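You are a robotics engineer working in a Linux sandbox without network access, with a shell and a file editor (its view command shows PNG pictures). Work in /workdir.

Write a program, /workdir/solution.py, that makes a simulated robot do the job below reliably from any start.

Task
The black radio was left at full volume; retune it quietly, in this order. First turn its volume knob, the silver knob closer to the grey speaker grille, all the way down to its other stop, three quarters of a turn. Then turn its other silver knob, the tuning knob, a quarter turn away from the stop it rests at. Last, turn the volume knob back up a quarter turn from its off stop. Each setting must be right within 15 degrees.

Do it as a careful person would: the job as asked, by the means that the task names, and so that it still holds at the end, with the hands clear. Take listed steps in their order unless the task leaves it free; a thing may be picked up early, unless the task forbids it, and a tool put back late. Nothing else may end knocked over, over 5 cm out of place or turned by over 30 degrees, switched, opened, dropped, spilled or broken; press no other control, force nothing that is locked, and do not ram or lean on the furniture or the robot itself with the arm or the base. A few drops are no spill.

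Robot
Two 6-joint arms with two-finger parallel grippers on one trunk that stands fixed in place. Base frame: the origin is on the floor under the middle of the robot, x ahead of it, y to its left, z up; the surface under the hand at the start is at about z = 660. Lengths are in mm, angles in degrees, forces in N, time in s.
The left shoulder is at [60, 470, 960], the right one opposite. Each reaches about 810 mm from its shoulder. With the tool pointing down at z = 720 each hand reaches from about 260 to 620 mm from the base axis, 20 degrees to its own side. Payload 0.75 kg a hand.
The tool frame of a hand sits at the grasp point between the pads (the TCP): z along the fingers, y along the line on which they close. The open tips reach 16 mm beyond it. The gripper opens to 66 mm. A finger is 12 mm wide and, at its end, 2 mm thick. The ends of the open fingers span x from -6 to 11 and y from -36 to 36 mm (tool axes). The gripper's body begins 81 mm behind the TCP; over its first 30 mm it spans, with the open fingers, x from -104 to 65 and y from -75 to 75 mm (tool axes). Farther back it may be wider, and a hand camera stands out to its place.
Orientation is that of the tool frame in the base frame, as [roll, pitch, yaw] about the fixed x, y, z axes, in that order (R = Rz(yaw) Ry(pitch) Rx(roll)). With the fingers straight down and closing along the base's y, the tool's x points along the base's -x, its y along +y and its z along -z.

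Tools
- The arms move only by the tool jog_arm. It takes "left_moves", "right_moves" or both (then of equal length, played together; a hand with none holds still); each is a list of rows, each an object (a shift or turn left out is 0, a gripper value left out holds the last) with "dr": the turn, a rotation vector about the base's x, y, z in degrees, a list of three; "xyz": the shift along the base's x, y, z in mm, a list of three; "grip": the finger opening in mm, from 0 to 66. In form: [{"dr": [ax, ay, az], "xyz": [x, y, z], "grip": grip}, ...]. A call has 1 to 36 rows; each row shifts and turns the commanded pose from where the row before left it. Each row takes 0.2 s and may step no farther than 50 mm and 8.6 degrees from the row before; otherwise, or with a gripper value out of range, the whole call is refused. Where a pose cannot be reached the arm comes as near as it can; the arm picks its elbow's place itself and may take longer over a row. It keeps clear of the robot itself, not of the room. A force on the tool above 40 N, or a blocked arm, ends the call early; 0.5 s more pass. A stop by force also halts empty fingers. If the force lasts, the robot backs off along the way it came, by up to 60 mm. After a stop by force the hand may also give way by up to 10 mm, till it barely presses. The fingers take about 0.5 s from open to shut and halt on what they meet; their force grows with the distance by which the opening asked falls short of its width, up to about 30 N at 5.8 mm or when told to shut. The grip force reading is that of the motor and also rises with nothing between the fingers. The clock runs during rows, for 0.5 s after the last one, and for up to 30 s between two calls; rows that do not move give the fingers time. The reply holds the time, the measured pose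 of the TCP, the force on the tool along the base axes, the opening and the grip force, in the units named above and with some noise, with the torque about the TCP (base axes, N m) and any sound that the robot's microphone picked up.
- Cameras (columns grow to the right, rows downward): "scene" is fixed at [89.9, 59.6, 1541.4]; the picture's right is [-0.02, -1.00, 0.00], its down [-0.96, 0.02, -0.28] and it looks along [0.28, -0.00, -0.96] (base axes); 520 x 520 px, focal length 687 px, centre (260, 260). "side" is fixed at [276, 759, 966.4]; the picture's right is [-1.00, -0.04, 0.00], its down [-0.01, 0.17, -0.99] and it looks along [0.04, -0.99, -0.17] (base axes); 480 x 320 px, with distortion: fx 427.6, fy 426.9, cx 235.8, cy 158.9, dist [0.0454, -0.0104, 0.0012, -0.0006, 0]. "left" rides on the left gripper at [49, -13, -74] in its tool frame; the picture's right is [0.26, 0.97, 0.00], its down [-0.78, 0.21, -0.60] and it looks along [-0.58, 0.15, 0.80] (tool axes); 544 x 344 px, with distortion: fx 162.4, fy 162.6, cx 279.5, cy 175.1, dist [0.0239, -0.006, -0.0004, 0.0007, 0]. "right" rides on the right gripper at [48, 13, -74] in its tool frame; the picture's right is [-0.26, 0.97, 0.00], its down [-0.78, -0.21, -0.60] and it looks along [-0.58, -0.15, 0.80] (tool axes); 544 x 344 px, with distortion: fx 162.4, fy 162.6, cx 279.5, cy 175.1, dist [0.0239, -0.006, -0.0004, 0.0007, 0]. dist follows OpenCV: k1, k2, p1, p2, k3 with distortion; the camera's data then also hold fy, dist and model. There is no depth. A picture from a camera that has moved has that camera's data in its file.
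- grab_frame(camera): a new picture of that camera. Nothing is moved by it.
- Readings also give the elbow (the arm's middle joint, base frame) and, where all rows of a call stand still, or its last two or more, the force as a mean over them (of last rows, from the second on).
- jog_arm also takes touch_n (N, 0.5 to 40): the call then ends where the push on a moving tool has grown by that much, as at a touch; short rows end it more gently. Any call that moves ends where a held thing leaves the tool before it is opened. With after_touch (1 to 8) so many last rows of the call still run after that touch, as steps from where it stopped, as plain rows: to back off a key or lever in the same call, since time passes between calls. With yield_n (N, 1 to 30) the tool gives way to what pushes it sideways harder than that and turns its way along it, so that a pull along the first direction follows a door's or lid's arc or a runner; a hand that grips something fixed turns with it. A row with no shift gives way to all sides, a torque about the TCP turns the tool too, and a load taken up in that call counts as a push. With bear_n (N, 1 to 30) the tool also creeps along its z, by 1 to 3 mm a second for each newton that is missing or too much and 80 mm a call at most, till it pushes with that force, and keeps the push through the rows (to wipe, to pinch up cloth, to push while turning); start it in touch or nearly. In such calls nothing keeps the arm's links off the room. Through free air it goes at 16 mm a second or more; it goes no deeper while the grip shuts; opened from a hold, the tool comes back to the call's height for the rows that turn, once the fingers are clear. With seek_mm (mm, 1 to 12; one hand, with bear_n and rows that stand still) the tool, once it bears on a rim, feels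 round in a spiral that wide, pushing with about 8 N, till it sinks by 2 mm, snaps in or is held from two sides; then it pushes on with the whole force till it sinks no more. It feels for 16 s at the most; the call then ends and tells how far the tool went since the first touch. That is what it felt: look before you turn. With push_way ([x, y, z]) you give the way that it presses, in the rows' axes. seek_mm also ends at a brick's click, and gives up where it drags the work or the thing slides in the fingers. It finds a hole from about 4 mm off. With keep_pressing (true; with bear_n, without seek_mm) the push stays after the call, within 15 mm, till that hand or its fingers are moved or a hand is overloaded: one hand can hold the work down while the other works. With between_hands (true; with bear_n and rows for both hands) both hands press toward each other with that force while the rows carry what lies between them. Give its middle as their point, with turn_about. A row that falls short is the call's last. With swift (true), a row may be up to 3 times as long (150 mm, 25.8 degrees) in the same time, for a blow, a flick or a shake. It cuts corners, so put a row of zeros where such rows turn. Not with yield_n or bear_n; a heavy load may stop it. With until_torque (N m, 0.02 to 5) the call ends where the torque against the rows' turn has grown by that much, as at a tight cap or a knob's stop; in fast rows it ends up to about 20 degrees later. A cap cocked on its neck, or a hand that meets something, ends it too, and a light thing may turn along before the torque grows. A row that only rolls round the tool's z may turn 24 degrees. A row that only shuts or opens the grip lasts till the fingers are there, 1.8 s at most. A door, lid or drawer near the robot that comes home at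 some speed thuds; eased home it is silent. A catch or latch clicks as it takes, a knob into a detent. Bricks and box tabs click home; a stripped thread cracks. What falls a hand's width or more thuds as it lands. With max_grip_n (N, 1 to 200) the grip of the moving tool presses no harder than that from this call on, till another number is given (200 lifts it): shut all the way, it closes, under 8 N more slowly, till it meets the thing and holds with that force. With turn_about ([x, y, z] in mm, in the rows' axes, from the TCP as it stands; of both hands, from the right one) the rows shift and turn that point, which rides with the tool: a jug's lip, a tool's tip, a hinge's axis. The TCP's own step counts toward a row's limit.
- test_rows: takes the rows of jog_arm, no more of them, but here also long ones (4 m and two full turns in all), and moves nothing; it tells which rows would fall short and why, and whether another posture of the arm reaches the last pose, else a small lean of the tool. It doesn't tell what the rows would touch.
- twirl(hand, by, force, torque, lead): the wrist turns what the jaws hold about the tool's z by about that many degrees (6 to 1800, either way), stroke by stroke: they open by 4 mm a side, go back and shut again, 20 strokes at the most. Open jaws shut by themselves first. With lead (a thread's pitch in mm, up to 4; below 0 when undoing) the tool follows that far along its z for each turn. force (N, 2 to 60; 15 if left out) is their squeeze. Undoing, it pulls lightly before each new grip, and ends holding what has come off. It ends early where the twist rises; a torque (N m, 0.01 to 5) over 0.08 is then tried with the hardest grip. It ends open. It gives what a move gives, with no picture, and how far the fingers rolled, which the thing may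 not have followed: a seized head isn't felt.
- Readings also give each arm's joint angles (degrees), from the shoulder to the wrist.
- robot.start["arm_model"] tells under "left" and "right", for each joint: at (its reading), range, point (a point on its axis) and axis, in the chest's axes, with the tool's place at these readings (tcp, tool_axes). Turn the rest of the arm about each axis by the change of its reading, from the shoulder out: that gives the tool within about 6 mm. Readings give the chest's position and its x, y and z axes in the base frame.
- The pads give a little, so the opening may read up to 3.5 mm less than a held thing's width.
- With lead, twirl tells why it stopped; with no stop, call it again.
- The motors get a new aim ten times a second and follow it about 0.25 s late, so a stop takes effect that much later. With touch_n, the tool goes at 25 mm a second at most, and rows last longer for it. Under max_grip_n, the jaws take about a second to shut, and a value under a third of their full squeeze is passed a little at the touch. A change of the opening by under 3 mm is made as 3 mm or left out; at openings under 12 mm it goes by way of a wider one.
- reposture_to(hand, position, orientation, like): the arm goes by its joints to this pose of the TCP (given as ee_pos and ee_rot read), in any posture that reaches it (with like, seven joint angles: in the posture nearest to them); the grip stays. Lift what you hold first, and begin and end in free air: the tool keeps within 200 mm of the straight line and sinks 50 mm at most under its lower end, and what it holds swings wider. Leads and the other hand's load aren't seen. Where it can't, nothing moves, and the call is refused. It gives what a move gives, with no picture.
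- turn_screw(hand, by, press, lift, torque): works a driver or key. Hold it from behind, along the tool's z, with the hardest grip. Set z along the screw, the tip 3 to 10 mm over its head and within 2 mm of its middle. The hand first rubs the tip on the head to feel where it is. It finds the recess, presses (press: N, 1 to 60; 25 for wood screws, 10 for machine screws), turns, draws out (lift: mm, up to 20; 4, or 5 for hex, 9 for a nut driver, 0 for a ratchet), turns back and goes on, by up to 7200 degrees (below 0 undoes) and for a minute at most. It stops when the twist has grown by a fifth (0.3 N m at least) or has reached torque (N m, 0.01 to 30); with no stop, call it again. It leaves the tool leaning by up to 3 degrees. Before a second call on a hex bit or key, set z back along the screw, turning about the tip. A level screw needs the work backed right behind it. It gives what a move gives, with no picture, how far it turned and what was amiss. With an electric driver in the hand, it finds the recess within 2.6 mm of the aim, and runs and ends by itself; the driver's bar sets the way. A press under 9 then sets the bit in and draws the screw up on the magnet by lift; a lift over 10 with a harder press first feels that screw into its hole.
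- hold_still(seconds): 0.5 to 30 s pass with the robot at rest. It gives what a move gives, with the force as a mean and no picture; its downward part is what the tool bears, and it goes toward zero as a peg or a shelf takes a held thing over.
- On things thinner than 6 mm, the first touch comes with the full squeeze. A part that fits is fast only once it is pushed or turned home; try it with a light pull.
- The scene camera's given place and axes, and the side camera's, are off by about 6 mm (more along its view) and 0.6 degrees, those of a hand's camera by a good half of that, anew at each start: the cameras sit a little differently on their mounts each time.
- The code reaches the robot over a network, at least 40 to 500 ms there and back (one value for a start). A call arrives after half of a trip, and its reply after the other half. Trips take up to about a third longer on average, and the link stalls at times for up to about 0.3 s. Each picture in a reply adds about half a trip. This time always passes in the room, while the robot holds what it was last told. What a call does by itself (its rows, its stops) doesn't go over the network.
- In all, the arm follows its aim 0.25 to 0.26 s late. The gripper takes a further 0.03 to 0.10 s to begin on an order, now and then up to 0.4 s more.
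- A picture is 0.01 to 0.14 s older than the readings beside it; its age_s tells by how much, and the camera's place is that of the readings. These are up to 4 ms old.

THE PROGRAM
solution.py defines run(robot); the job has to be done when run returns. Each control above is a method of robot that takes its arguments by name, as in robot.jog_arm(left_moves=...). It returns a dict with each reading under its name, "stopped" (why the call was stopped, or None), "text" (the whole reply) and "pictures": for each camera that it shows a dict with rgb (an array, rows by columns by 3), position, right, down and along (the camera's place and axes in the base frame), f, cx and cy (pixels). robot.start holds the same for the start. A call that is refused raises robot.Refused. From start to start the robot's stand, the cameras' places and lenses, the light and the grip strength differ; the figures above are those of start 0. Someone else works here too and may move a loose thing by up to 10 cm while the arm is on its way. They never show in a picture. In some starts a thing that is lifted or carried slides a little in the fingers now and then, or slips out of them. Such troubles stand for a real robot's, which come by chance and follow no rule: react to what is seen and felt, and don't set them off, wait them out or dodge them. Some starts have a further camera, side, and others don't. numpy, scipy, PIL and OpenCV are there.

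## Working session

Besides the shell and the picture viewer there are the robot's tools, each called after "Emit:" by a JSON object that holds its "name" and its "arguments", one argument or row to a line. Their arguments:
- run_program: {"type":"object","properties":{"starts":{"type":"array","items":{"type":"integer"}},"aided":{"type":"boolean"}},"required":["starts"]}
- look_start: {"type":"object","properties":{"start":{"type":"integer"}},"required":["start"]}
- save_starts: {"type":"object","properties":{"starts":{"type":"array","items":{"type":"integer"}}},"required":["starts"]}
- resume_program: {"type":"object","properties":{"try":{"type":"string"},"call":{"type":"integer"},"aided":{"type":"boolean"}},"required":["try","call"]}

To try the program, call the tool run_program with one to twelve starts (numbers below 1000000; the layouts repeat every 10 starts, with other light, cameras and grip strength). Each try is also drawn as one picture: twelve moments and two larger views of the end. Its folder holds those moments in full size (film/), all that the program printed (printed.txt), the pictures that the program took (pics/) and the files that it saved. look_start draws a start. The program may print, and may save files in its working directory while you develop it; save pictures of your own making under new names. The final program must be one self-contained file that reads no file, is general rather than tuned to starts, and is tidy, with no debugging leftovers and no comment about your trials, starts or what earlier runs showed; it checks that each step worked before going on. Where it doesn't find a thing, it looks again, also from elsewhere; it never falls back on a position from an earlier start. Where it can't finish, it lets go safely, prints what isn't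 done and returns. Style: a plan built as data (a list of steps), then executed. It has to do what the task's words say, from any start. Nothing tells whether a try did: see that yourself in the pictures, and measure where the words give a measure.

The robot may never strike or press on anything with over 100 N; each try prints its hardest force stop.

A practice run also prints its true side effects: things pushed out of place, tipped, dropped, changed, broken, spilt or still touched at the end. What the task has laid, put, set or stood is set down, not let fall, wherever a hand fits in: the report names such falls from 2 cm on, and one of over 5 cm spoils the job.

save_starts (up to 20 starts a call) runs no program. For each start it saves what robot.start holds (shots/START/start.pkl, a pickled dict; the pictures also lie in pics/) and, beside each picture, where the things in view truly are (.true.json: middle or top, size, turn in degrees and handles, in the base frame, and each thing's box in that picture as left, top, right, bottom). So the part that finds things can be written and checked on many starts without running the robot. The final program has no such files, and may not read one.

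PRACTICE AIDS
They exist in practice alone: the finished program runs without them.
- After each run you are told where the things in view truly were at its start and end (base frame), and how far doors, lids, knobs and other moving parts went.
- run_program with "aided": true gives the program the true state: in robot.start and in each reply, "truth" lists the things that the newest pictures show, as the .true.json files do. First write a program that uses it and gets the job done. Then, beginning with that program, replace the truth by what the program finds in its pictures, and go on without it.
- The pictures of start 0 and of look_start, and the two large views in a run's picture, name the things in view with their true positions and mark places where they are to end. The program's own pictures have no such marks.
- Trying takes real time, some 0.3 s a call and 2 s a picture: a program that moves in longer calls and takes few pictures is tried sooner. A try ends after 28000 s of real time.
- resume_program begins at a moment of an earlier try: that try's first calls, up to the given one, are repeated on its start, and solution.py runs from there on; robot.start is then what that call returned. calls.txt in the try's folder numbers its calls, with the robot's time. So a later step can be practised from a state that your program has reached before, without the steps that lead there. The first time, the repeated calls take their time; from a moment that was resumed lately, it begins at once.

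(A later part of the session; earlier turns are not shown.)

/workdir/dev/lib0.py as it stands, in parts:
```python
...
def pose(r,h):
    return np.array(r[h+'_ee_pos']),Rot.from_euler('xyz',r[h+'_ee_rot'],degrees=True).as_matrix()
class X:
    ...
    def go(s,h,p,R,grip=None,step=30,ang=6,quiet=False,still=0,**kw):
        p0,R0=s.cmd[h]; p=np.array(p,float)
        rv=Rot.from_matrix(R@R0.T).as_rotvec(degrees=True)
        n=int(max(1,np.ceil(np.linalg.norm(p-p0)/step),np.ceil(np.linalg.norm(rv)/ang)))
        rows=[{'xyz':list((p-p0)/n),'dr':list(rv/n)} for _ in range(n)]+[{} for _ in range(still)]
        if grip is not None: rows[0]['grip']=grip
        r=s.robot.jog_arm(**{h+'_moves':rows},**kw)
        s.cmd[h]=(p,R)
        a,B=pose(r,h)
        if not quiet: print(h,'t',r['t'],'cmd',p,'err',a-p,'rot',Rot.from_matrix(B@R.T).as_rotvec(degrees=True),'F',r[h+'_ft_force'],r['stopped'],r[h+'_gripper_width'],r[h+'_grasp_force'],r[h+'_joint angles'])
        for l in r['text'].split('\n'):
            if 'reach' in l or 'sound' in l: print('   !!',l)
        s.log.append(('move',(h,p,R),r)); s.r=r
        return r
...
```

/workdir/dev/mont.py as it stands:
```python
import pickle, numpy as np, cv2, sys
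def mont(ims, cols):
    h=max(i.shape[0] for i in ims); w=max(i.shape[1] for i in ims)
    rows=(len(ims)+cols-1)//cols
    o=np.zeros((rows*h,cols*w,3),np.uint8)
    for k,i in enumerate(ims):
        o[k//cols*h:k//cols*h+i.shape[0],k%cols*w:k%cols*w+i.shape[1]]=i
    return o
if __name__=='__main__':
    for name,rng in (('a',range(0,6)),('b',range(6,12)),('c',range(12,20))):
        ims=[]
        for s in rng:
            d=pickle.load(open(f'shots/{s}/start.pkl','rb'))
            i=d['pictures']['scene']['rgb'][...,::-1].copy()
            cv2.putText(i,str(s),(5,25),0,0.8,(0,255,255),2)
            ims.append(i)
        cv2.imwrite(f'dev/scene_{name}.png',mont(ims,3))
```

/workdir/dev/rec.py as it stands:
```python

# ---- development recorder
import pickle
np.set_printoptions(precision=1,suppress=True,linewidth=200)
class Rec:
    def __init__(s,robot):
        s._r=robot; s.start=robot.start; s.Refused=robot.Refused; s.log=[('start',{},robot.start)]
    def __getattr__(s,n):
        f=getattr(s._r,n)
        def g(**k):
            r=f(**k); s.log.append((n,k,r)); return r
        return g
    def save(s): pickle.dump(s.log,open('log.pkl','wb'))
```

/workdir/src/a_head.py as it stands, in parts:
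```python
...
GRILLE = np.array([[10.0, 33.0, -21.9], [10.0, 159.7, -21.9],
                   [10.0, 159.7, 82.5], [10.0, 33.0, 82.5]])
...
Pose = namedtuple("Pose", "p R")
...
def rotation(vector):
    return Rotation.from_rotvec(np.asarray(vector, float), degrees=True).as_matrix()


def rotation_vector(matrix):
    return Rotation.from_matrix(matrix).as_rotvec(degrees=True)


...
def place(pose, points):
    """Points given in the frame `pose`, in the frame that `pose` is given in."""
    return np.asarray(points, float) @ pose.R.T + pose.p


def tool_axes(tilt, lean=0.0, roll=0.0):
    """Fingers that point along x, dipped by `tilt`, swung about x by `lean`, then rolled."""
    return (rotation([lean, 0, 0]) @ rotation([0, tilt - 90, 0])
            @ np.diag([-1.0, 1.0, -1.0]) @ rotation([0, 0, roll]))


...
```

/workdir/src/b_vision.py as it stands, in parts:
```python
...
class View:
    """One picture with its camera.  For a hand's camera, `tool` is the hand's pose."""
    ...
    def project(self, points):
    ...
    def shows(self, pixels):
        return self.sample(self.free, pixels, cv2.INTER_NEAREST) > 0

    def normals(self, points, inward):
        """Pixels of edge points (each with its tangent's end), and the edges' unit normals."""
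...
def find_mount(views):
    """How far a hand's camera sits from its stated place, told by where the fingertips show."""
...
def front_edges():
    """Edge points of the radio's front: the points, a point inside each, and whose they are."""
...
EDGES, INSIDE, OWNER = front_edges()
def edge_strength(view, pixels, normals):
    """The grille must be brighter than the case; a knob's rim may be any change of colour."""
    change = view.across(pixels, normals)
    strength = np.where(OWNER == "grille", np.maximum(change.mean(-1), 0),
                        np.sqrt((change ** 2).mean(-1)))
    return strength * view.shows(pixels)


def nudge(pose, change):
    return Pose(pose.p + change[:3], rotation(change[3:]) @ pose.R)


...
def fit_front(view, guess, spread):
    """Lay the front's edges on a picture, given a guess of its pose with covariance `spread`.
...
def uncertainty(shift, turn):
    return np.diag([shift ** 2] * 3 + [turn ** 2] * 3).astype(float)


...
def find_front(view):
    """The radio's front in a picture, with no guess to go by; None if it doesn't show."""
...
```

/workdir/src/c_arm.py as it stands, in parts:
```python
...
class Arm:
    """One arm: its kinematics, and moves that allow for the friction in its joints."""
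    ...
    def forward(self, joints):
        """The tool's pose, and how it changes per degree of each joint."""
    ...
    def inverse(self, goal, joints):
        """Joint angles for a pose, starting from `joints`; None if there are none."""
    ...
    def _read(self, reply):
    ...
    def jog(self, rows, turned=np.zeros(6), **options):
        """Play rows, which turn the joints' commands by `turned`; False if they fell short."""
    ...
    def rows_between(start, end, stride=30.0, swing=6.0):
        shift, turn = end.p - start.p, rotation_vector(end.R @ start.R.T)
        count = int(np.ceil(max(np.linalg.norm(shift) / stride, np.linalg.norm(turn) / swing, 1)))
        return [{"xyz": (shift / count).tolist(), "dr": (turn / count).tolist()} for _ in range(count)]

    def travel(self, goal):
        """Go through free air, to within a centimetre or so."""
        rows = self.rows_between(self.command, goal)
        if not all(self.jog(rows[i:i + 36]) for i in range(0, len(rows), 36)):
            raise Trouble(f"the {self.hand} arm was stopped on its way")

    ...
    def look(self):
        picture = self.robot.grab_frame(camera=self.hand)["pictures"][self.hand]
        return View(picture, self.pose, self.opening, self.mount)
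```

```bash
cd /workdir/dev; cat > dv.py <<'E'
import pickle,sys,numpy as np,cv2
from mont import mont
np.set_printoptions(precision=2,suppress=True,linewidth=200)
src=''.join(open('/workdir/src/'+f).read() for f in('a_head.py','b_vision.py','c_arm.py'))
exec(src)
def load(run): return pickle.load(open(f'/workdir/runs/{run}/log.pkl','rb'))
def rpose(r,h): return Pose(np.array(r[h+'_ee_pos']),Rotation.from_euler('xyz',r[h+'_ee_rot'],degrees=True).as_matrix())
def shots(run,h='left'):
    L=load(run);out=[];last=L[0][2]
    out.append((last['pictures'][h],rpose(last,h),last[h+'_gripper_width'],last.get('truth')))
    for n,k,r in L[1:]:
        if h+'_ee_pos' in r: last=r
        if n=='pic': last=r['read']
        if h in r.get('pictures',{}): out.append((r['pictures'][h],rpose(last,h),last[h+'_gripper_width'],r.get('truth')))
    return out
def draw(v,pose,box=None,sc=2,txt=''):
    i=(255*(v.rgb[...,::-1]/255.)**0.6).astype(np.uint8)
    if box is None: box=(0,0,544,344)
    x0,y0,x1,y1=box
    i=cv2.resize(i[y0:y1,x0:x1],None,fx=sc,fy=sc,interpolation=cv2.INTER_CUBIC)
    if pose is not None:
        u=v.project(place(pose,EDGES[0]));ok=v.shows(u)
        for q,o in zip(u,ok): cv2.circle(i,tuple(((q-[x0,y0]+.5)*sc).astype(int)),0,(0,255,255) if o else (0,0,255),-1)
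    cv2.putText(i,txt,(2,12),0,.4,(255,255,255))
    return i
E
python3 - <<'E'
from dv import *
for run in('004_start7','004_start8'):
    r=load(run)[-1][2];print(r['stopped'],[l for l in r['text'].split('\n') if l.startswith('left') and ('reach' in l or 'joint a' in l or 'force' in l)])
L=load('004_start3')
class Rb: start=L[0][2]
a=Arm(Rb,'left');cmd=a.pose;q=a.joints
for n,k,r in L[1:]:
    if n=='jog_arm' and 'left_moves' in k:
        for row in k['left_moves']: cmd=Pose(cmd.p+row.get('xyz',0.),rotation(row.get('dr',[0,0,0]))@cmd.R)
        a._read(r);qc=a.inverse(cmd,a.joints)
        if 36<r['t']<56: print(r['t'],a.pose.p,'dq',a.joints-q,'lag',qc-a.joints)
        q=a.joints
E
```

```text
None ['left_ft_force: [9.7, -7.9, -11.4]', 'left_grasp_force: 0.1', 'left_joint angles: [34.5, 31.0, 0.0, 130.6, -170.9, 30.5, 175.0]', 'left hand out of reach, approached as far as the arm can: row 6 (row 6: joint 6 at its end (1 is at the shoulder); short by 22.0 mm and 6.0 degrees)']
None ['left_ft_force: [8.0, -6.1, -10.2]', 'left_grasp_force: 0.0', 'left_joint angles: [36.7, 32.3, 0.0, 127.0, -174.7, 27.9, 175.1]', 'left hand out of reach, approached as far as the arm can: row 1 (row 1: joint 4, 6 at its end (1 is at the shoulder); short by 23.0 mm and 4.0 degrees)']
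37.0 [407.7  47.7 741.9] dq [ 0.23 -0.04 -0.68  0.38 -0.05 -0.44] lag [-0.2  -0.47 -0.49  0.35 -0.3   0.11]
38.3 [408.2  48.7 741.5] dq [-0.1   0.03  0.35 -0.91  0.07  0.94] lag [-0.3  -0.13 -0.15  0.57 -0.37 -0.22]
39.5 [408.7  51.7 739.5] dq [-0.24  0.01  0.38 -0.11 -0.19  0.13] lag [-0.16  0.01 -0.37  0.9  -0.25 -0.68]
40.8 [412.   45.7 742.7] dq [-0.04  0.28 -1.59  0.89 -0.   -1.53] lag [-0.31  0.59 -0.83  0.65 -0.27 -0.31]
42.0 [413.2  49.7 737.4] dq [-0.37  0.47  0.39 -0.85 -0.19  0.88] lag [ 0.03  0.71 -0.52  1.26 -0.12 -0.81]
43.3 [411.9  50.6 735.9] dq [ 0.11  0.09  0.07  0.39  0.06 -0.28] lag [ 0.27  0.74 -1.16  1.47  0.01 -1.04]
44.6 [411.4  50.5 735.5] dq [ 0.06  0.03 -0.11  0.41 -0.03 -0.44] lag [ 0.45  0.75 -1.39  1.28  0.13 -0.83]
45.9 [410.3  46.  737.9] dq [ 0.35  0.   -0.48  0.02  0.15 -0.01] lag [ 0.28  0.75 -1.14  1.06  0.11 -0.59]
47.3 [406.   34.2 740.9] dq [ 1.14  0.58 -2.27  2.23  0.68 -2.1 ] lag [ 0.    0.4  -0.82  1.18 -0.18 -0.89]
48.6 [406.   36.1 740.2] dq [-0.07 -0.05  0.2   0.23  0.04 -0.4 ] lag [-0.37 -1.21 -0.25  0.76 -0.53 -0.55]
49.8 [408.6  38.7 739.1] dq [-0.48 -0.05  0.37 -0.64 -0.41  0.28] lag [-0.26 -1.46 -0.24  1.09 -0.47 -0.49]
51.1 [408.1  39.6 738.7] dq [ 0.04 -0.02 -0.    0.53  0.09 -0.08] lag [-0.16 -1.68 -0.23  0.89 -0.35 -0.35]
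52.4 [408.1  40.1 739. ] dq [-0.01 -0.07  0.05  0.16  0.04 -0.18] lag [-0.08 -1.84 -0.27  0.53 -0.42 -0.03]
53.6 [408.8  36.6 741.3] dq [ 0.   -0.1  -0.22 -0.66 -0.28  0.65] lag [-0.   -1.74 -0.92  0.76 -0.32 -0.25]
54.9 [407.3  39.  739.5] dq [ 0.07 -0.01  0.57 -0.32  0.11  0.61] lag [ 0.   -0.1  -0.8   1.3  -0.14 -1.11]
```

```bash
cd /workdir; cat src/a_head.py src/b_vision.py src/c_arm.py dev/rec.py > solution.py; cat >> solution.py <<'E'
def run(robot):
    robot=Rec(robot)
    try: body(robot)
    finally: robot.save()
def body(robot):
    np.set_printoptions(precision=2,suppress=True,linewidth=200,sign=' ',floatmode='fixed')
    T={t['name']:t for t in robot.start['truth']}
    k=np.array(T['radio volume knob']['centre'])-[8,0,0]
    L,R=Arm(robot,'left'),Arm(robot,'right')
    D=tool_axes(90)
    for a in (R,L):
        a.travel(Pose(np.r_[a.pose.p[:2],970],D))
    R.travel(Pose(np.array([330.,-380,960]),D))
    L.travel(Pose(np.array([330.,200,950]),D))
    L.travel(Pose(np.array([340.,130,900]),tool_axes(45)));L.look()
    L.travel(Pose(k+[-50,10,40],tool_axes(33,-10)));L.look()
    for i in range(2):
        q=L.joints;L.jog([{}]*3);print('still',L.joints-q)
    for j in (0,3,4,2):
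        for d in (.3,.3,.3,.3,-.3,-.3,-.3,-.3,-.3,1.,-1.,.3):
            qc=L.inverse(L.command,L.joints);qc[j]+=d;q=L.joints
            L.jog(L.rows_between(L.command,L.forward(qc)[0]))
            print(j,d,'dq',L.joints-q,'lag',qc-L.joints)
    L.travel(Pose(k+[-60,20,80],tool_axes(40)))
E
```

```text
(no output)
```

Emit:
{"name": "run_program", "arguments": {
  "starts": [3],
  "aided": true
}}

```text
start 3: the program ran to its end; ended at 56 s after 59 calls; force stops 0; side effects: none; picture: runs/005_start3/film.png
truly, at the start (base frame, mm): radio volume knob middle [461.0, 48.0, 716.0], turned to 270.0 degrees (shut 0.0, open 270.0); radio tuning knob middle [461.0, 1.0, 716.0], turned to 0.0 degrees (shut 0.0, open 270.0); radio middle [512.0, 100.0, 756.0], turned -90.0 degrees; dog towel middle [312.0, -322.0, 671.0], its own corners [[172.0, -220.0, 663.0], [170.0, -229.0, 669.0], [166.0, -235.0, 675.0], [185.0, -220.0, 680.0]], 26% lying open; lift table top middle [450.0, 0.0, 638.0], slid to -0.0 (shut 0.0, open 300.0); pin brush middle [566.0, -295.0, 678.0], turned -20.0 degrees
truly, at the end (base frame, mm): radio volume knob middle [461.0, 48.0, 716.0], turned to 270.0 degrees (shut 0.0, open 270.0); radio tuning knob middle [461.0, 1.0, 716.0], turned to 0.0 degrees (shut 0.0, open 270.0); radio middle [512.0, 100.0, 756.0], turned -90.0 degrees; lift table top middle [450.0, 0.0, 638.0], slid to -0.0 (shut 0.0, open 300.0); dog towel middle [312.0, -322.0, 671.0], its own corners [[172.0, -220.0, 663.0], [170.0, -229.0, 669.0], [166.0, -235.0, 675.0], [185.0, -220.0, 680.0]], 26% lying open; pin brush middle [566.0, -295.0, 678.0], turned -20.0 degrees
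truly, parts that move: radio volume knob turns from 0 (shut) to 270 (open) degrees: 270 at the start, 270 to 270 on the way, 270 at the end; radio tuning knob turns from 0 (shut) to 270 (open) degrees: 0 at the start, 0 to 0 on the way, 0 at the end; lift table top slides from 0 (shut) to 300 (open) mm: -0 at the start, -0 to -0 on the way, -0 at the end
 dq [-0.02  0.02  0.01 -0.40 -0.01  0.01] lag [-0.05  0.49 -0.86  1.03 -0.18 -0.95]
3 1.0 dq [-0.01 -0.00  0.00  0.72 -0.01 -0.29] lag [-0.04  0.49 -0.86  1.31 -0.18 -0.66]
3 -1.0 dq [ 0.01  0.07 -0.18 -0.21  0.06 -0.40] lag [-0.06  0.43 -0.68  0.52 -0.23 -0.26]
3 0.3 dq [ 0.01  0.01 -0.01 -0.35  0.01  0.32] lag [-0.06  0.42 -0.67  1.17 -0.24 -0.57]
4 0.3 dq [-0.02 -0.02  0.03 -0.15 -0.06  0.10] lag [-0.04  0.43 -0.70  1.32  0.12 -0.67]
4 0.3 dq [-0.01 -0.01  0.03  0.43  0.26 -0.37] lag [-0.03  0.45 -0.73  0.89  0.16 -0.30]
4 0.3 dq [ 0.00  0.03 -0.07  0.16  0.04 -0.13] lag [-0.03  0.41 -0.65  0.74  0.41 -0.17]
4 0.3 dq [ 0.07  0.03  0.01  0.03  0.90  0.09] lag [-0.10  0.39 -0.67  0.71 -0.19 -0.26]
4 -0.3 dq [ 0.00  0.00  0.00  0.00  0.00  0.00] lag [-0.10  0.39 -0.67  0.71 -0.49 -0.26]
4 -0.3 dq [-0.03 -0.00 -0.01 -0.52 -0.13  0.58] lag [-0.06  0.39 -0.66  1.23 -0.66 -0.85]
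4 -0.3 dq [-0.04 -0.00  0.08 -0.16 -0.65  0.09] lag [-0.03  0.39 -0.74  1.39 -0.31 -0.94]
4 -0.3 dq [ 0.02  0.01  0.03 -0.03  0.02  0.06] lag [-0.05  0.38 -0.77  1.41 -0.63 -1.00]
4 -0.3 dq [ 0.01  0.05 -0.08 -0.01 -0.63 -0.06] lag [-0.06  0.33 -0.69  1.43 -0.29 -0.94]
4 1.0 dq [ 0.02  0.03  0.01  0.34  0.73 -0.25] lag [-0.08  0.30 -0.70  1.09 -0.03 -0.70]
4 -1.0 dq [-0.03 -0.07  0.09 -0.04 -0.74 -0.00] lag [-0.05  0.37 -0.79  1.12 -0.29 -0.69]
4 0.3 dq [ 0.03  0.05 -0.06 -0.09  0.11  0.15] lag [-0.08  0.32 -0.73  1.21 -0.10 -0.84]
2 0.3 dq [ 0.01  0.06  0.15 -0.15  0.17  0.29] lag [-0.09  0.26 -0.58  1.37 -0.27 -1.13]
2 0.3 dq [-0.02 -0.03  0.25  0.30 -0.03 -0.40] lag [-0.08  0.29 -0.53  1.06 -0.25 -0.73]
2 0.3 dq [-0.00  0.02  0.58 -0.40 -0.04  0.58] lag [-0.07  0.27 -0.81  1.47 -0.20 -1.31]
2 0.3 dq [-0.01  0.02  0.03  0.40  0.13 -0.74] lag [-0.06  0.25 -0.55  1.07 -0.33 -0.57]
2 -0.3 dq [-0.00 -0.03  0.04  0.26 -0.05 -0.30] lag [-0.06  0.28 -0.89  0.82 -0.28 -0.27]
2 -0.3 dq [ 0.01  0.03 -0.12  0.12  0.06  0.02] lag [-0.07  0.24 -1.07  0.69 -0.34 -0.29]
2 -0.3 dq [ 0.02 -0.01 -0.60  0.31 -0.07 -0.38] lag [-0.09  0.26 -0.77  0.38 -0.27  0.09]
2 -0.3 dq [-0.00  0.03 -0.07 -0.44 -0.20  0.27] lag [-0.09  0.23 -1.00  0.83 -0.07 -0.18]
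2 -0.3 dq [-0.02 -0.05 -0.37  0.00  0.02 -0.03] lag [-0.07  0.28 -0.93  0.83 -0.09 -0.16]
2 1.0 dq [ 0.01  0.07  0.40 -0.25  0.02  0.55] lag [-0.08  0.21 -0.33  1.08 -0.11 -0.71]
2 -1.0 dq [-0.02 -0.05 -0.37 -0.09  0.11 -0.29] lag [-0.06  0.26 -0.96  1.17 -0.22 -0.42]
2 0.3 dq [-0.01  0.01 -0.07  0.14 -0.03  0.04] lag [-0.05  0.25 -0.59  1.03 -0.19 -0.46]
```

```bash
cd /workdir; cat runs/005_start3/printed.txt | head -24
```

```text
still [-0.02  0.24 -0.17 -0.42  0.06  0.22]
still [ 0.00  0.04 -0.11  0.15  0.05 -0.10]
0 0.3 dq [ 0.04  0.11 -0.21  0.15  0.08  0.01] lag [ 0.05  0.95 -1.03  0.41 -0.17 -0.12]
0 0.3 dq [ 0.29  0.11  0.06 -0.62  0.10  0.63] lag [ 0.06  0.85 -1.08  1.04 -0.27 -0.76]
0 0.3 dq [ 0.18  0.10 -0.16  0.19  0.02 -0.23] lag [ 0.18  0.75 -0.93  0.85 -0.29 -0.52]
0 0.3 dq [ 0.47  0.01  0.06  0.12  0.02 -0.21] lag [ 0.01  0.73 -0.98  0.73 -0.31 -0.31]
0 -0.3 dq [-0.02  0.06 -0.05 -0.21  0.09 -0.03] lag [-0.26  0.68 -0.93  0.94 -0.40 -0.28]
0 -0.3 dq [-0.28  0.02 -0.01 -0.21 -0.01  0.32] lag [-0.28  0.65 -0.93  1.14 -0.39 -0.60]
0 -0.3 dq [-0.32 -0.02 -0.01 -0.28 -0.02  0.42] lag [-0.26  0.67 -0.92  1.42 -0.37 -1.03]
0 -0.3 dq [-0.28  0.03 -0.04  0.15 -0.01  0.04] lag [-0.28  0.64 -0.88  1.27 -0.35 -1.06]
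0 -0.3 dq [-0.51 -0.02  0.15 -0.40 -0.15  0.20] lag [-0.07  0.66 -1.02  1.67 -0.20 -1.26]
0 1.0 dq [ 0.72  0.00 -0.02  0.21 -0.03 -0.11] lag [ 0.21  0.66 -1.01  1.46 -0.17 -1.15]
0 -1.0 dq [-0.65  0.03  0.06 -0.12 -0.02  0.13] lag [-0.14  0.63 -1.07  1.58 -0.15 -1.28]
0 0.3 dq [ 0.01  0.05 -0.08  0.46  0.06 -0.30] lag [ 0.15  0.57 -0.98  1.12 -0.21 -0.97]
3 0.3 dq [-0.01 -0.02  0.01  0.00 -0.08 -0.22] lag [ 0.16  0.59 -0.99  1.42 -0.13 -0.75]
3 0.3 dq [ 0.11 -0.01  0.01  0.46 -0.02 -0.20] lag [ 0.05  0.61 -1.01  1.26 -0.11 -0.56]
3 0.3 dq [ 0.06  0.08 -0.13  0.21  0.15  0.06] lag [-0.01  0.53 -0.88  1.35 -0.27 -0.62]
3 0.3 dq [ 0.03 -0.08  0.09  0.84 -0.07 -0.37] lag [-0.04  0.60 -0.96  0.81 -0.19 -0.25]
3 -0.3 dq [ 0.01  0.02 -0.01 -0.55 -0.03  0.22] lag [-0.05  0.58 -0.96  1.06 -0.17 -0.48]
3 -0.3 dq [ 0.04  0.04 -0.05 -0.02  0.10 -0.00] lag [-0.09  0.54 -0.91  0.78 -0.27 -0.47]
3 -0.3 dq [-0.01  0.03 -0.09 -0.59 -0.03  0.34] lag [-0.08  0.51 -0.82  1.07 -0.24 -0.82]
3 -0.3 dq [-0.01 -0.00  0.03 -0.15 -0.05  0.12] lag [-0.07  0.51 -0.85  0.92 -0.19 -0.94]
3 -0.3 dq [-0.02  0.02  0.01 -0.40 -0.01  0.01] lag [-0.05  0.49 -0.86  1.03 -0.18 -0.95]
3 1.0 dq [-0.01 -0.00  0.00  0.72 -0.01 -0.29] lag [-0.04  0.49 -0.86  1.31 -0.18 -0.66]
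```

```bash
cd /workdir/dev; cat > t1.py <<'E'
from dv import *
import time
ims=[];keep=[]
for run in('003_start0','003_start5','004_start3','004_start7','004_start8'):
    S=shots(run)
    t=time.time();m=find_mount([View(p,T,w) for p,T,w,_ in S[:2]]);print(run,'mount',m,[find_mount([View(p,T,w)]) for p,T,w,_ in S[:5]],time.time()-t)
    for n,(p,T,w,tr) in enumerate(S):
        if run[:3]=='003' and n not in(4,5,6):continue
        if n==0: continue
        v=View(p,T,w,m);t=time.time();f=find_front(v)
        if f: keep.append((p,T,w,m,f.pose));print(run,n,f.pose.p,rotation_vector(f.pose.R),{k:(round(float(f.seen[k]),2),round(float(f.matched[k]),2)) for k in f.seen},np.sqrt(np.diag(f.spread)),round(time.time()-t,1))
        else: print(run,n,None)
        ims.append(draw(v,f.pose if f else None,(100,20,420,220),1,f'{run} {n}'))
cv2.imwrite('v.png',mont(ims,5))
pickle.dump([(p,tuple(T),w,m,tuple(q)) for p,T,w,m,q in keep],open('keep.pkl','wb'))
E
python3 t1.py
```

```text
003_start0 mount [-3.2 -0.6  4.8] [array([-3. , -0.6,  4.6]), array([-4.2, -0.6,  4.2]), array([-3. , -0.6,  4.8]), array([-2.4, -0.6,  4. ]), array([ 1.2, -5.4, -5.4])] 1.5188243389129639
003_start0 4 [457.36  50.93 719.02] [ 1.09 -0.19  1.23] {'grille': (1.0, 1.0), 'volume': (1.0, 0.58), 'tuning': (1.0, 0.81)} [0.56 0.22 0.48 0.24 0.39 0.31] 1.9
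003_start0 5 None
003_start0 6 None
003_start5 mount [ 1.4  1.2 -0.6] [array([ 1.6,  1.2, -0.2]), array([ 1. ,  1.4, -0.4]), array([1.2, 1.6, 0.2]), array([0.4, 1.8, 2. ]), array([1.4, 1.6, 0. ])] 1.2006118297576904
003_start5 4 [497.13  62.05 709.34] [-2.    3.59  5.07] {'grille': (1.0, 1.0), 'volume': (0.92, 0.91), 'tuning': (1.0, 0.75)} [0.87 0.23 0.61 0.32 0.56 0.48] 0.8
003_start5 5 None
003_start5 6 None
004_start3 mount [1.8 1.6 2.4] [array([1.8, 1.4, 2.6]), array([1.8, 1.8, 2.2]), array([1.4, 1.6, 2.2]), array([1.4, 2. , 2.6]), array([1.8, 2. , 1.4])] 1.1965103149414062
004_start3 1 [455.15  37.05 725.59] [ 0.85 -0.77 -1.35] {'grille': (1.0, 1.0), 'volume': (1.0, 0.92), 'tuning': (1.0, 0.86)} [0.43 0.19 0.41 0.21 0.31 0.25] 1.1
004_start3 2 [453.47  35.35 721.98] [ 0.54 -0.42 -1.68] {'grille': (0.9, 1.0), 'volume': (1.0, 0.94), 'tuning': (1.0, 0.81)} [0.44 0.17 0.34 0.19 0.41 0.23] 0.9
004_start3 3 None
004_start3 4 None
004_start3 5 None
004_start3 6 None
004_start3 7 None
004_start3 8 None
004_start3 9 None
004_start3 10 None
004_start3 11 None
004_start7 mount [-0.2  2.8 -1.6] [array([-0.,  3., -1.]), array([ 2.6,  4.4, -8.6]), array([-0.2,  3.6, -2. ]), array([  5. , -12. ,  -6.4])] 1.3631470203399658
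004_start7 1 [485.31 102.97 703.46] [-2.08  5.2   3.41] {'grille': (1.0, 1.0), 'volume': (1.0, 0.92), 'tuning': (1.0, 0.89)} [0.71 0.22 0.66 0.3  0.41 0.33] 1.2
004_start7 2 [493.6 104.3 708.7] [-2.44  4.15  3.67] {'grille': (0.99, 1.0), 'volume': (1.0, 0.89), 'tuning': (1.0, 0.89)} [0.38 0.15 0.34 0.18 0.32 0.19] 0.6
004_start7 3 None
004_start8 mount [ 0.2 -4.  -5.8] [array([ 0.4, -4. , -5.8]), array([-0. , -4. , -6.2]), array([ 0.4, -3.6, -7. ]), array([ 1. , -3.6, -6.8]), array([-0.2, -4. , -5.6])] 1.4351720809936523
004_start8 1 [513.95  52.81 724.61] [ 3.69 -0.94 -0.4 ] {'grille': (1.0, 1.0), 'volume': (1.0, 0.81), 'tuning': (1.0, 0.81)} [0.85 0.24 0.61 0.3  0.5  0.45] 1.3
004_start8 2 None
004_start8 3 None
004_start8 4 None
```

View /workdir/dev/v.png

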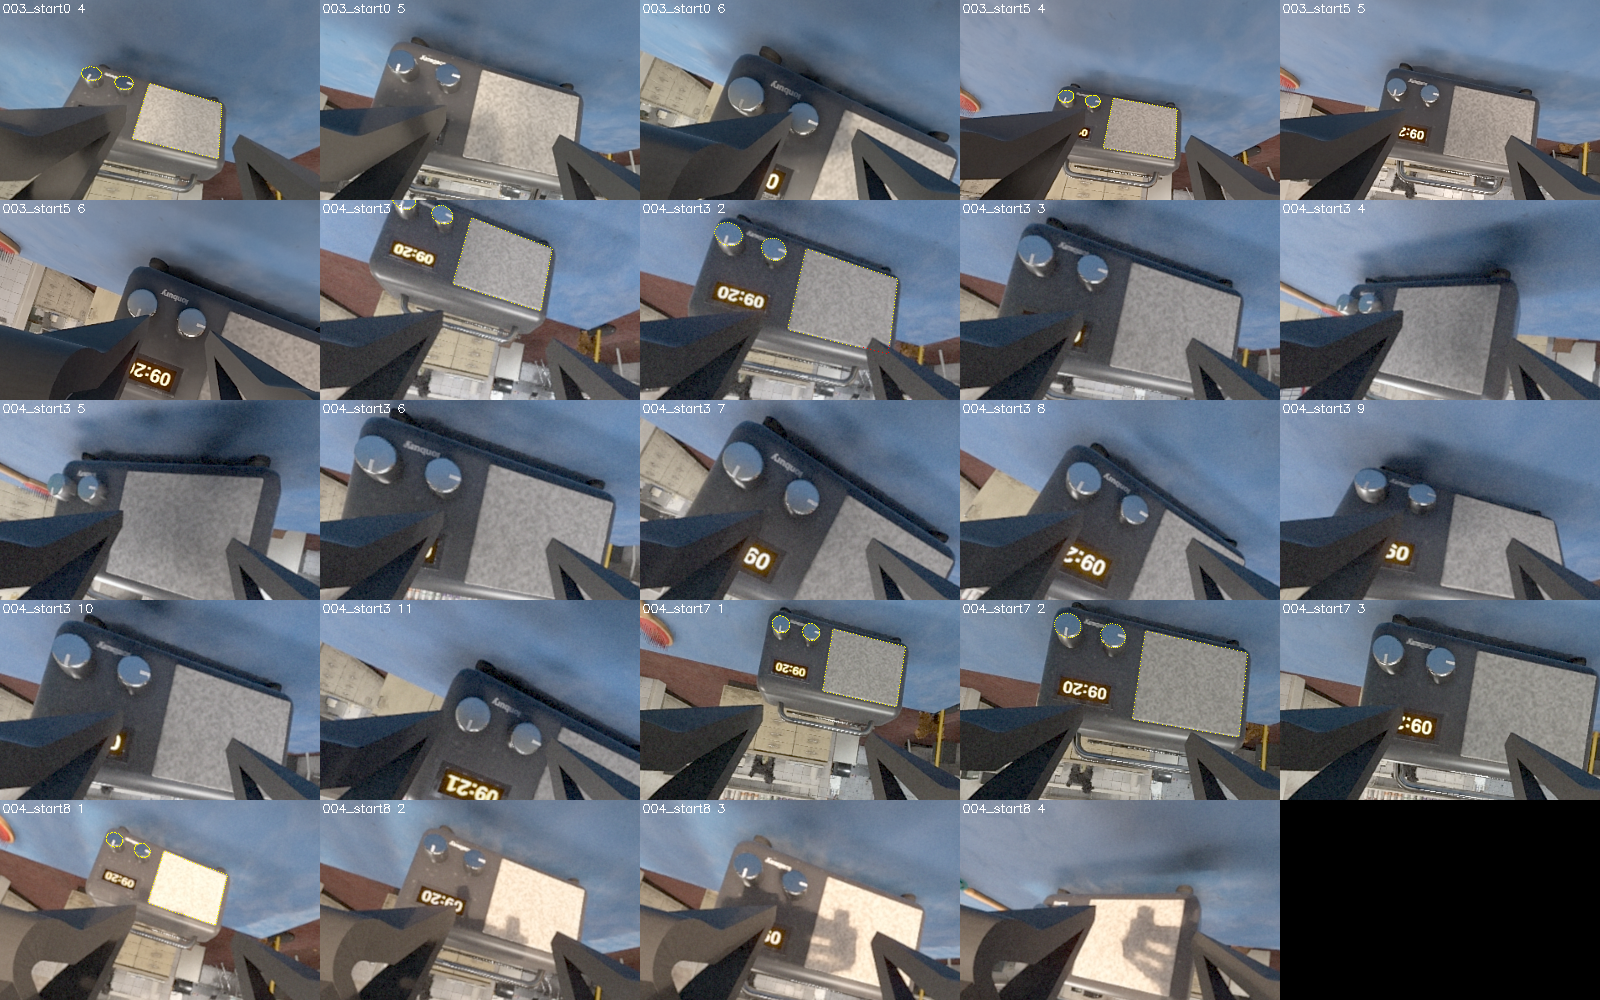

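```bash
cd /workdir/dev; cat > ba1.py <<'E'
from dv import *
import dv
from scipy.optimize import least_squares
data=[];ims=[]
for run in('003_start0','003_start5','004_start3','004_start7','004_start8'):
    S=shots(run);m=find_mount([View(p,T,w) for p,T,w,_ in S[:3]])
    pose=None
    for n,(p,T,w,tr) in enumerate(S):
        if n<(4 if run[:3]=='003' else 1): continue
        v=View(p,T,w,m)
        f=find_front(v) if pose is None else fit_front(v,fit_front(v,pose,uncertainty(5,3)).pose,uncertainty(3,3))
        pose=f.pose
        print(run,n,f.pose.p,rotation_vector(f.pose.R),[(round(float(f.seen[k]),2),round(float(f.matched[k]),2)) for k in f.seen],np.sqrt(np.diag(f.spread)))
        data.append((v,pose))
def model(x):
    y0,y1,z0,z1,d,r=x
    dv.GRILLE[:]=[[d,y0,z0],[d,y1,z0],[d,y1,z1],[d,y0,z1]];dv.KNOB_RADIUS=r
    return dv.front_edges()[0]
x=np.array([33,159.7,-21.9,82.5,10,13.])
for it in range(4):
    E=model(x);rowsA=[];rowsb=[];H=np.zeros((6,6));g=np.zeros(6);new=[];res=[]
    dE=[model(x+0.01*e) for e in np.eye(6)];model(x)
    for v,pose in data:
        pix,nrm=v.normals(place(pose,E),place(pose,INSIDE));off=np.arange(-2.5,2.51,.25)
        line=pix+off[:,None,None]*nrm;st=edge_strength(v,line,nrm);pk=st.argmax(0);top=st.max(0)
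        ar=np.abs(off[:,None]-off[pk])<=1;ms=np.maximum(st-.6*top,0)*ar+1e-9*ar;miss=(ms*off[:,None]).sum(0)/ms.sum(0)
        w=v.shows(line).all(0)*np.clip(top/.4,0,1)**2/(1+(miss/.6)**2)
        Jp=np.stack([((v.project(place(nudge(pose,.01*e),E[0]))-pix)*nrm).sum(1)/.01 for e in np.eye(6)],1)
        Jm=np.stack([((v.project(place(pose,e[0]))-pix)*nrm).sum(1)/.01 for e in dE],1)
        A=Jp.T@(w[:,None]*Jp)+.01*np.eye(6);B=Jp.T@(w[:,None]*Jm);a=Jp.T@(w*miss)
        H+=Jm.T@(w[:,None]*Jm)-B.T@np.linalg.solve(A,B);g+=Jm.T@(w*miss)-B.T@np.linalg.solve(A,a);new.append((A,B,a))
        res.append([np.sqrt((w*miss**2)[OWNER==k].sum()/(w[OWNER==k].sum()+1e-9)) for k in('grille','volume','tuning')])
    dx=np.linalg.solve(H,g);x=x+dx
    data=[(v,nudge(p,np.linalg.solve(A,a-B@dx))) for (v,p),(A,B,a) in zip(data,new)]
    print(x,0.5*np.sqrt(np.diag(np.linalg.inv(H))),np.median(res,0))
dv.EDGES[:]=model(x)
for v,p in data[::2]:
    c=v.project(place(p,[[0,-23,0]]))[0].astype(int);x0=max(c[0]-66,0);y0=max(c[1]-45,0)
    ims.append(draw(v,p,(x0,y0,x0+132,y0+90),3))
cv2.imwrite('v.png',mont(ims,4))
E
python3 ba1.py
```

```text
003_start0 4 [457.09  50.93 719.09] [ 1.09 -0.19  1.23] [(1.0, 1.0), (1.0, 0.58), (1.0, 0.81)] [0.56 0.22 0.48 0.24 0.39 0.31]
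003_start0 5 [457.08  45.21 718.43] [0.05 0.93 1.16] [(0.84, 1.0), (1.0, 0.89), (1.0, 0.92)] [0.43 0.18 0.27 0.16 0.77 0.23]
003_start0 6 [454.84  42.75 717.23] [-0.79  2.18  1.64] [(0.61, 0.85), (0.75, 0.78), (1.0, 0.92)] [0.46 0.16 0.25 0.15 0.76 0.4 ]
003_start0 7 [455.87  43.14 717.57] [-0.04 -2.99  0.59] [(0.39, 0.97), (0.94, 0.97), (0.0, 0.0)] [1.28 0.3  0.26 0.26 0.76 1.03]
003_start0 8 [455.27  43.59 717.07] [ 0.24 -2.57 -0.71] [(0.29, 0.93), (1.0, 0.75), (0.47, 1.0)] [0.5  0.21 0.19 0.17 0.72 0.69]
003_start0 9 [456.11  42.89 716.42] [-0.64  0.07  0.74] [(0.54, 0.92), (0.75, 0.74), (1.0, 0.83)] [0.34 0.14 0.17 0.1  0.48 0.25]
003_start0 10 [450.12  40.48 716.12] [-0.78  0.12  2.13] [(0.34, 1.0), (1.0, 0.53), (0.56, 0.4)] [0.54 0.19 0.28 0.19 0.7  0.5 ]
003_start0 11 [451.85  42.84 713.32] [-0.39 -1.05 -0.7 ] [(0.38, 1.0), (1.0, 0.53), (0.0, 0.0)] [1.12 0.23 0.24 0.12 0.66 0.38]
003_start0 12 [455.38  43.3  717.22] [ 0.06 -2.46 -0.51] [(0.31, 1.0), (1.0, 0.86), (0.42, 1.0)] [0.47 0.2  0.19 0.17 0.65 0.64]
003_start0 13 [453.61  43.83 718.03] [ 0.86 -1.09 -0.71] [(0.03, 0.67), (0.0, 0.0), (1.0, 0.92)] [1.48 0.24 0.38 0.44 1.79 2.09]
003_start5 4 [497.25  62.25 709.17] [-2.    3.6   5.08] [(1.0, 1.0), (0.94, 0.91), (1.0, 0.75)] [0.87 0.23 0.61 0.32 0.56 0.48]
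003_start5 5 [506.65  67.38 706.56] [-1.65  5.48  5.99] [(0.83, 1.0), (1.0, 0.92), (1.0, 0.97)] [0.71 0.21 0.39 0.21 1.21 0.37]
003_start5 6 [508.35  68.58 708.09] [-3.17  7.63  4.15] [(0.44, 0.83), (1.0, 0.92), (0.72, 1.0)] [0.61 0.2  0.26 0.15 0.92 0.37]
003_start5 7 [504.06  68.92 707.46] [-3.04  8.95  5.03] [(0.23, 0.82), (0.64, 0.78), (0.44, 1.0)] [1.63 0.29 0.3  0.46 1.45 2.14]
003_start5 8 [506.27  67.2  708.16] [-3.13  8.69  5.79] [(0.23, 0.82), (0.58, 0.9), (0.58, 1.0)] [0.91 0.25 0.28 0.47 1.06 1.62]
003_start5 9 [509.16  67.43 708.7 ] [-2.19  3.87  3.92] [(0.39, 0.95), (1.0, 0.94), (0.64, 1.0)] [0.54 0.2  0.23 0.14 0.76 0.7 ]
003_start5 10 [506.46  67.69 707.94] [-3.3   7.99  4.66] [(0.22, 0.81), (0.58, 0.86), (0.53, 0.89)] [1.03 0.28 0.29 0.51 1.08 1.79]
003_start5 11 [508.06  67.27 708.55] [-3.28 13.19  2.39] [(0.31, 0.87), (0.61, 0.91), (0.56, 0.75)] [0.85 0.23 0.26 0.17 1.78 0.58]
003_start5 12 [505.29  67.46 708.5 ] [-3.24  9.49  5.66] [(0.21, 0.8), (0.61, 0.82), (0.33, 1.0)] [1.31 0.27 0.28 0.56 1.26 2.05]
003_start5 13 [507.21  66.03 703.75] [-4.51  8.32  1.09] [(0.05, 1.0), (0.0, 0.0), (0.72, 0.96)] [1.24 0.39 0.36 0.32 2.65 1.71]
004_start3 1 [455.44  37.05 725.6 ] [ 0.85 -0.77 -1.35] [(1.0, 1.0), (1.0, 0.92), (1.0, 0.86)] [0.43 0.19 0.41 0.21 0.31 0.25]
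004_start3 2 [453.73  35.35 722.  ] [ 0.54 -0.4  -1.68] [(0.91, 1.0), (1.0, 0.94), (1.0, 0.81)] [0.44 0.17 0.33 0.19 0.41 0.23]
004_start3 3 [451.72  33.54 719.94] [ 0.27  1.84 -2.01] [(0.82, 0.96), (1.0, 0.97), (1.0, 0.94)] [0.34 0.16 0.24 0.17 0.8  0.19]
004_start3 4 [434.64  39.2  712.7 ] [ 0.09  0.2  -3.4 ] [(0.79, 1.0), (0.89, 0.56), (1.0, 0.61)] [0.27 0.22 0.31 0.24 1.11 0.17]
004_start3 5 [436.9   36.23 713.33] [ 0.02  1.84 -3.37] [(0.75, 0.94), (1.0, 0.58), (1.0, 0.58)] [0.23 0.18 0.31 0.17 0.74 0.18]
004_start3 6 [450.17  32.52 719.18] [-0.07  1.68 -2.17] [(0.8, 0.87), (1.0, 0.92), (1.0, 0.97)] [0.28 0.15 0.21 0.16 0.72 0.16]
004_start3 7 [448.32  31.63 718.23] [ 0.01  3.23 -1.51] [(0.72, 0.88), (1.0, 0.83), (1.0, 0.92)] [0.38 0.17 0.24 0.16 0.73 0.26]
004_start3 8 [452.85  35.14 720.04] [ 0.43  2.46 -1.59] [(0.71, 0.85), (1.0, 1.0), (1.0, 0.97)] [0.47 0.17 0.3  0.15 0.66 0.34]
004_start3 9 [455.77  41.1  718.01] [ 1.14  0.58 -1.71] [(0.76, 1.0), (1.0, 0.94), (1.0, 0.81)] [0.33 0.15 0.27 0.16 0.5  0.17]
004_start3 10 [451.59  34.42 719.49] [ 0.3   1.9  -1.99] [(0.8, 0.95), (1.0, 0.92), (1.0, 0.94)] [0.29 0.15 0.23 0.16 0.74 0.16]
004_start3 11 [450.24  32.9  719.76] [-0.26  3.3  -1.13] [(0.48, 0.72), (1.0, 0.97), (1.0, 0.94)] [0.62 0.16 0.21 0.23 0.7  0.69]
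004_start7 1 [484.74 103.38 703.73] [-2.08  5.2   3.41] [(1.0, 1.0), (1.0, 0.92), (1.0, 0.89)] [0.71 0.22 0.66 0.3  0.41 0.33]
004_start7 2 [493.05 104.69 708.97] [-2.44  4.18  3.68] [(0.97, 1.0), (1.0, 0.89), (1.0, 0.89)] [0.38 0.15 0.34 0.17 0.32 0.19]
004_start7 3 [496.33 109.4  707.77] [-2.56  4.29  4.03] [(0.8, 0.95), (1.0, 0.92), (1.0, 0.92)] [0.37 0.14 0.27 0.14 0.47 0.17]
004_start8 1 [512.82  52.83 725.17] [ 3.69 -0.94 -0.4 ] [(1.0, 1.0), (1.0, 0.81), (1.0, 0.81)] [0.85 0.24 0.61 0.3  0.5  0.45]
004_start8 2 [513.3   50.65 720.29] [ 3.7   0.19 -1.11] [(0.85, 1.0), (1.0, 0.81), (1.0, 0.81)] [0.62 0.2  0.45 0.22 0.54 0.27]
004_start8 3 [512.94  45.91 721.44] [ 3.39  2.17 -1.3 ] [(0.79, 0.99), (1.0, 0.78), (1.0, 0.92)] [0.54 0.19 0.32 0.17 1.01 0.26]
004_start8 4 [499.99  38.79 720.54] [ 0.93 -1.55 -3.36] [(0.75, 1.0), (0.17, 0.67), (0.28, 0.5)] [0.78 0.26 0.45 0.3  1.64 0.43]
[ 32.79 161.27 -24.46  81.75  11.    13.04] [0.07 0.3  0.14 0.13 0.17 0.02] [0.26 0.49 0.41]
[ 32.77 162.3  -25.86  81.43  11.82  13.05] [0.06 0.29 0.13 0.12 0.16 0.02] [0.2  0.38 0.38]
[ 32.78 162.96 -26.6   81.26  12.4   13.04] [0.06 0.28 0.13 0.12 0.16 0.02] [0.16 0.36 0.37]
[ 32.79 163.34 -26.94  81.21  12.72  13.05] [0.06 0.28 0.12 0.12 0.15 0.02] [0.15 0.36 0.36]
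```

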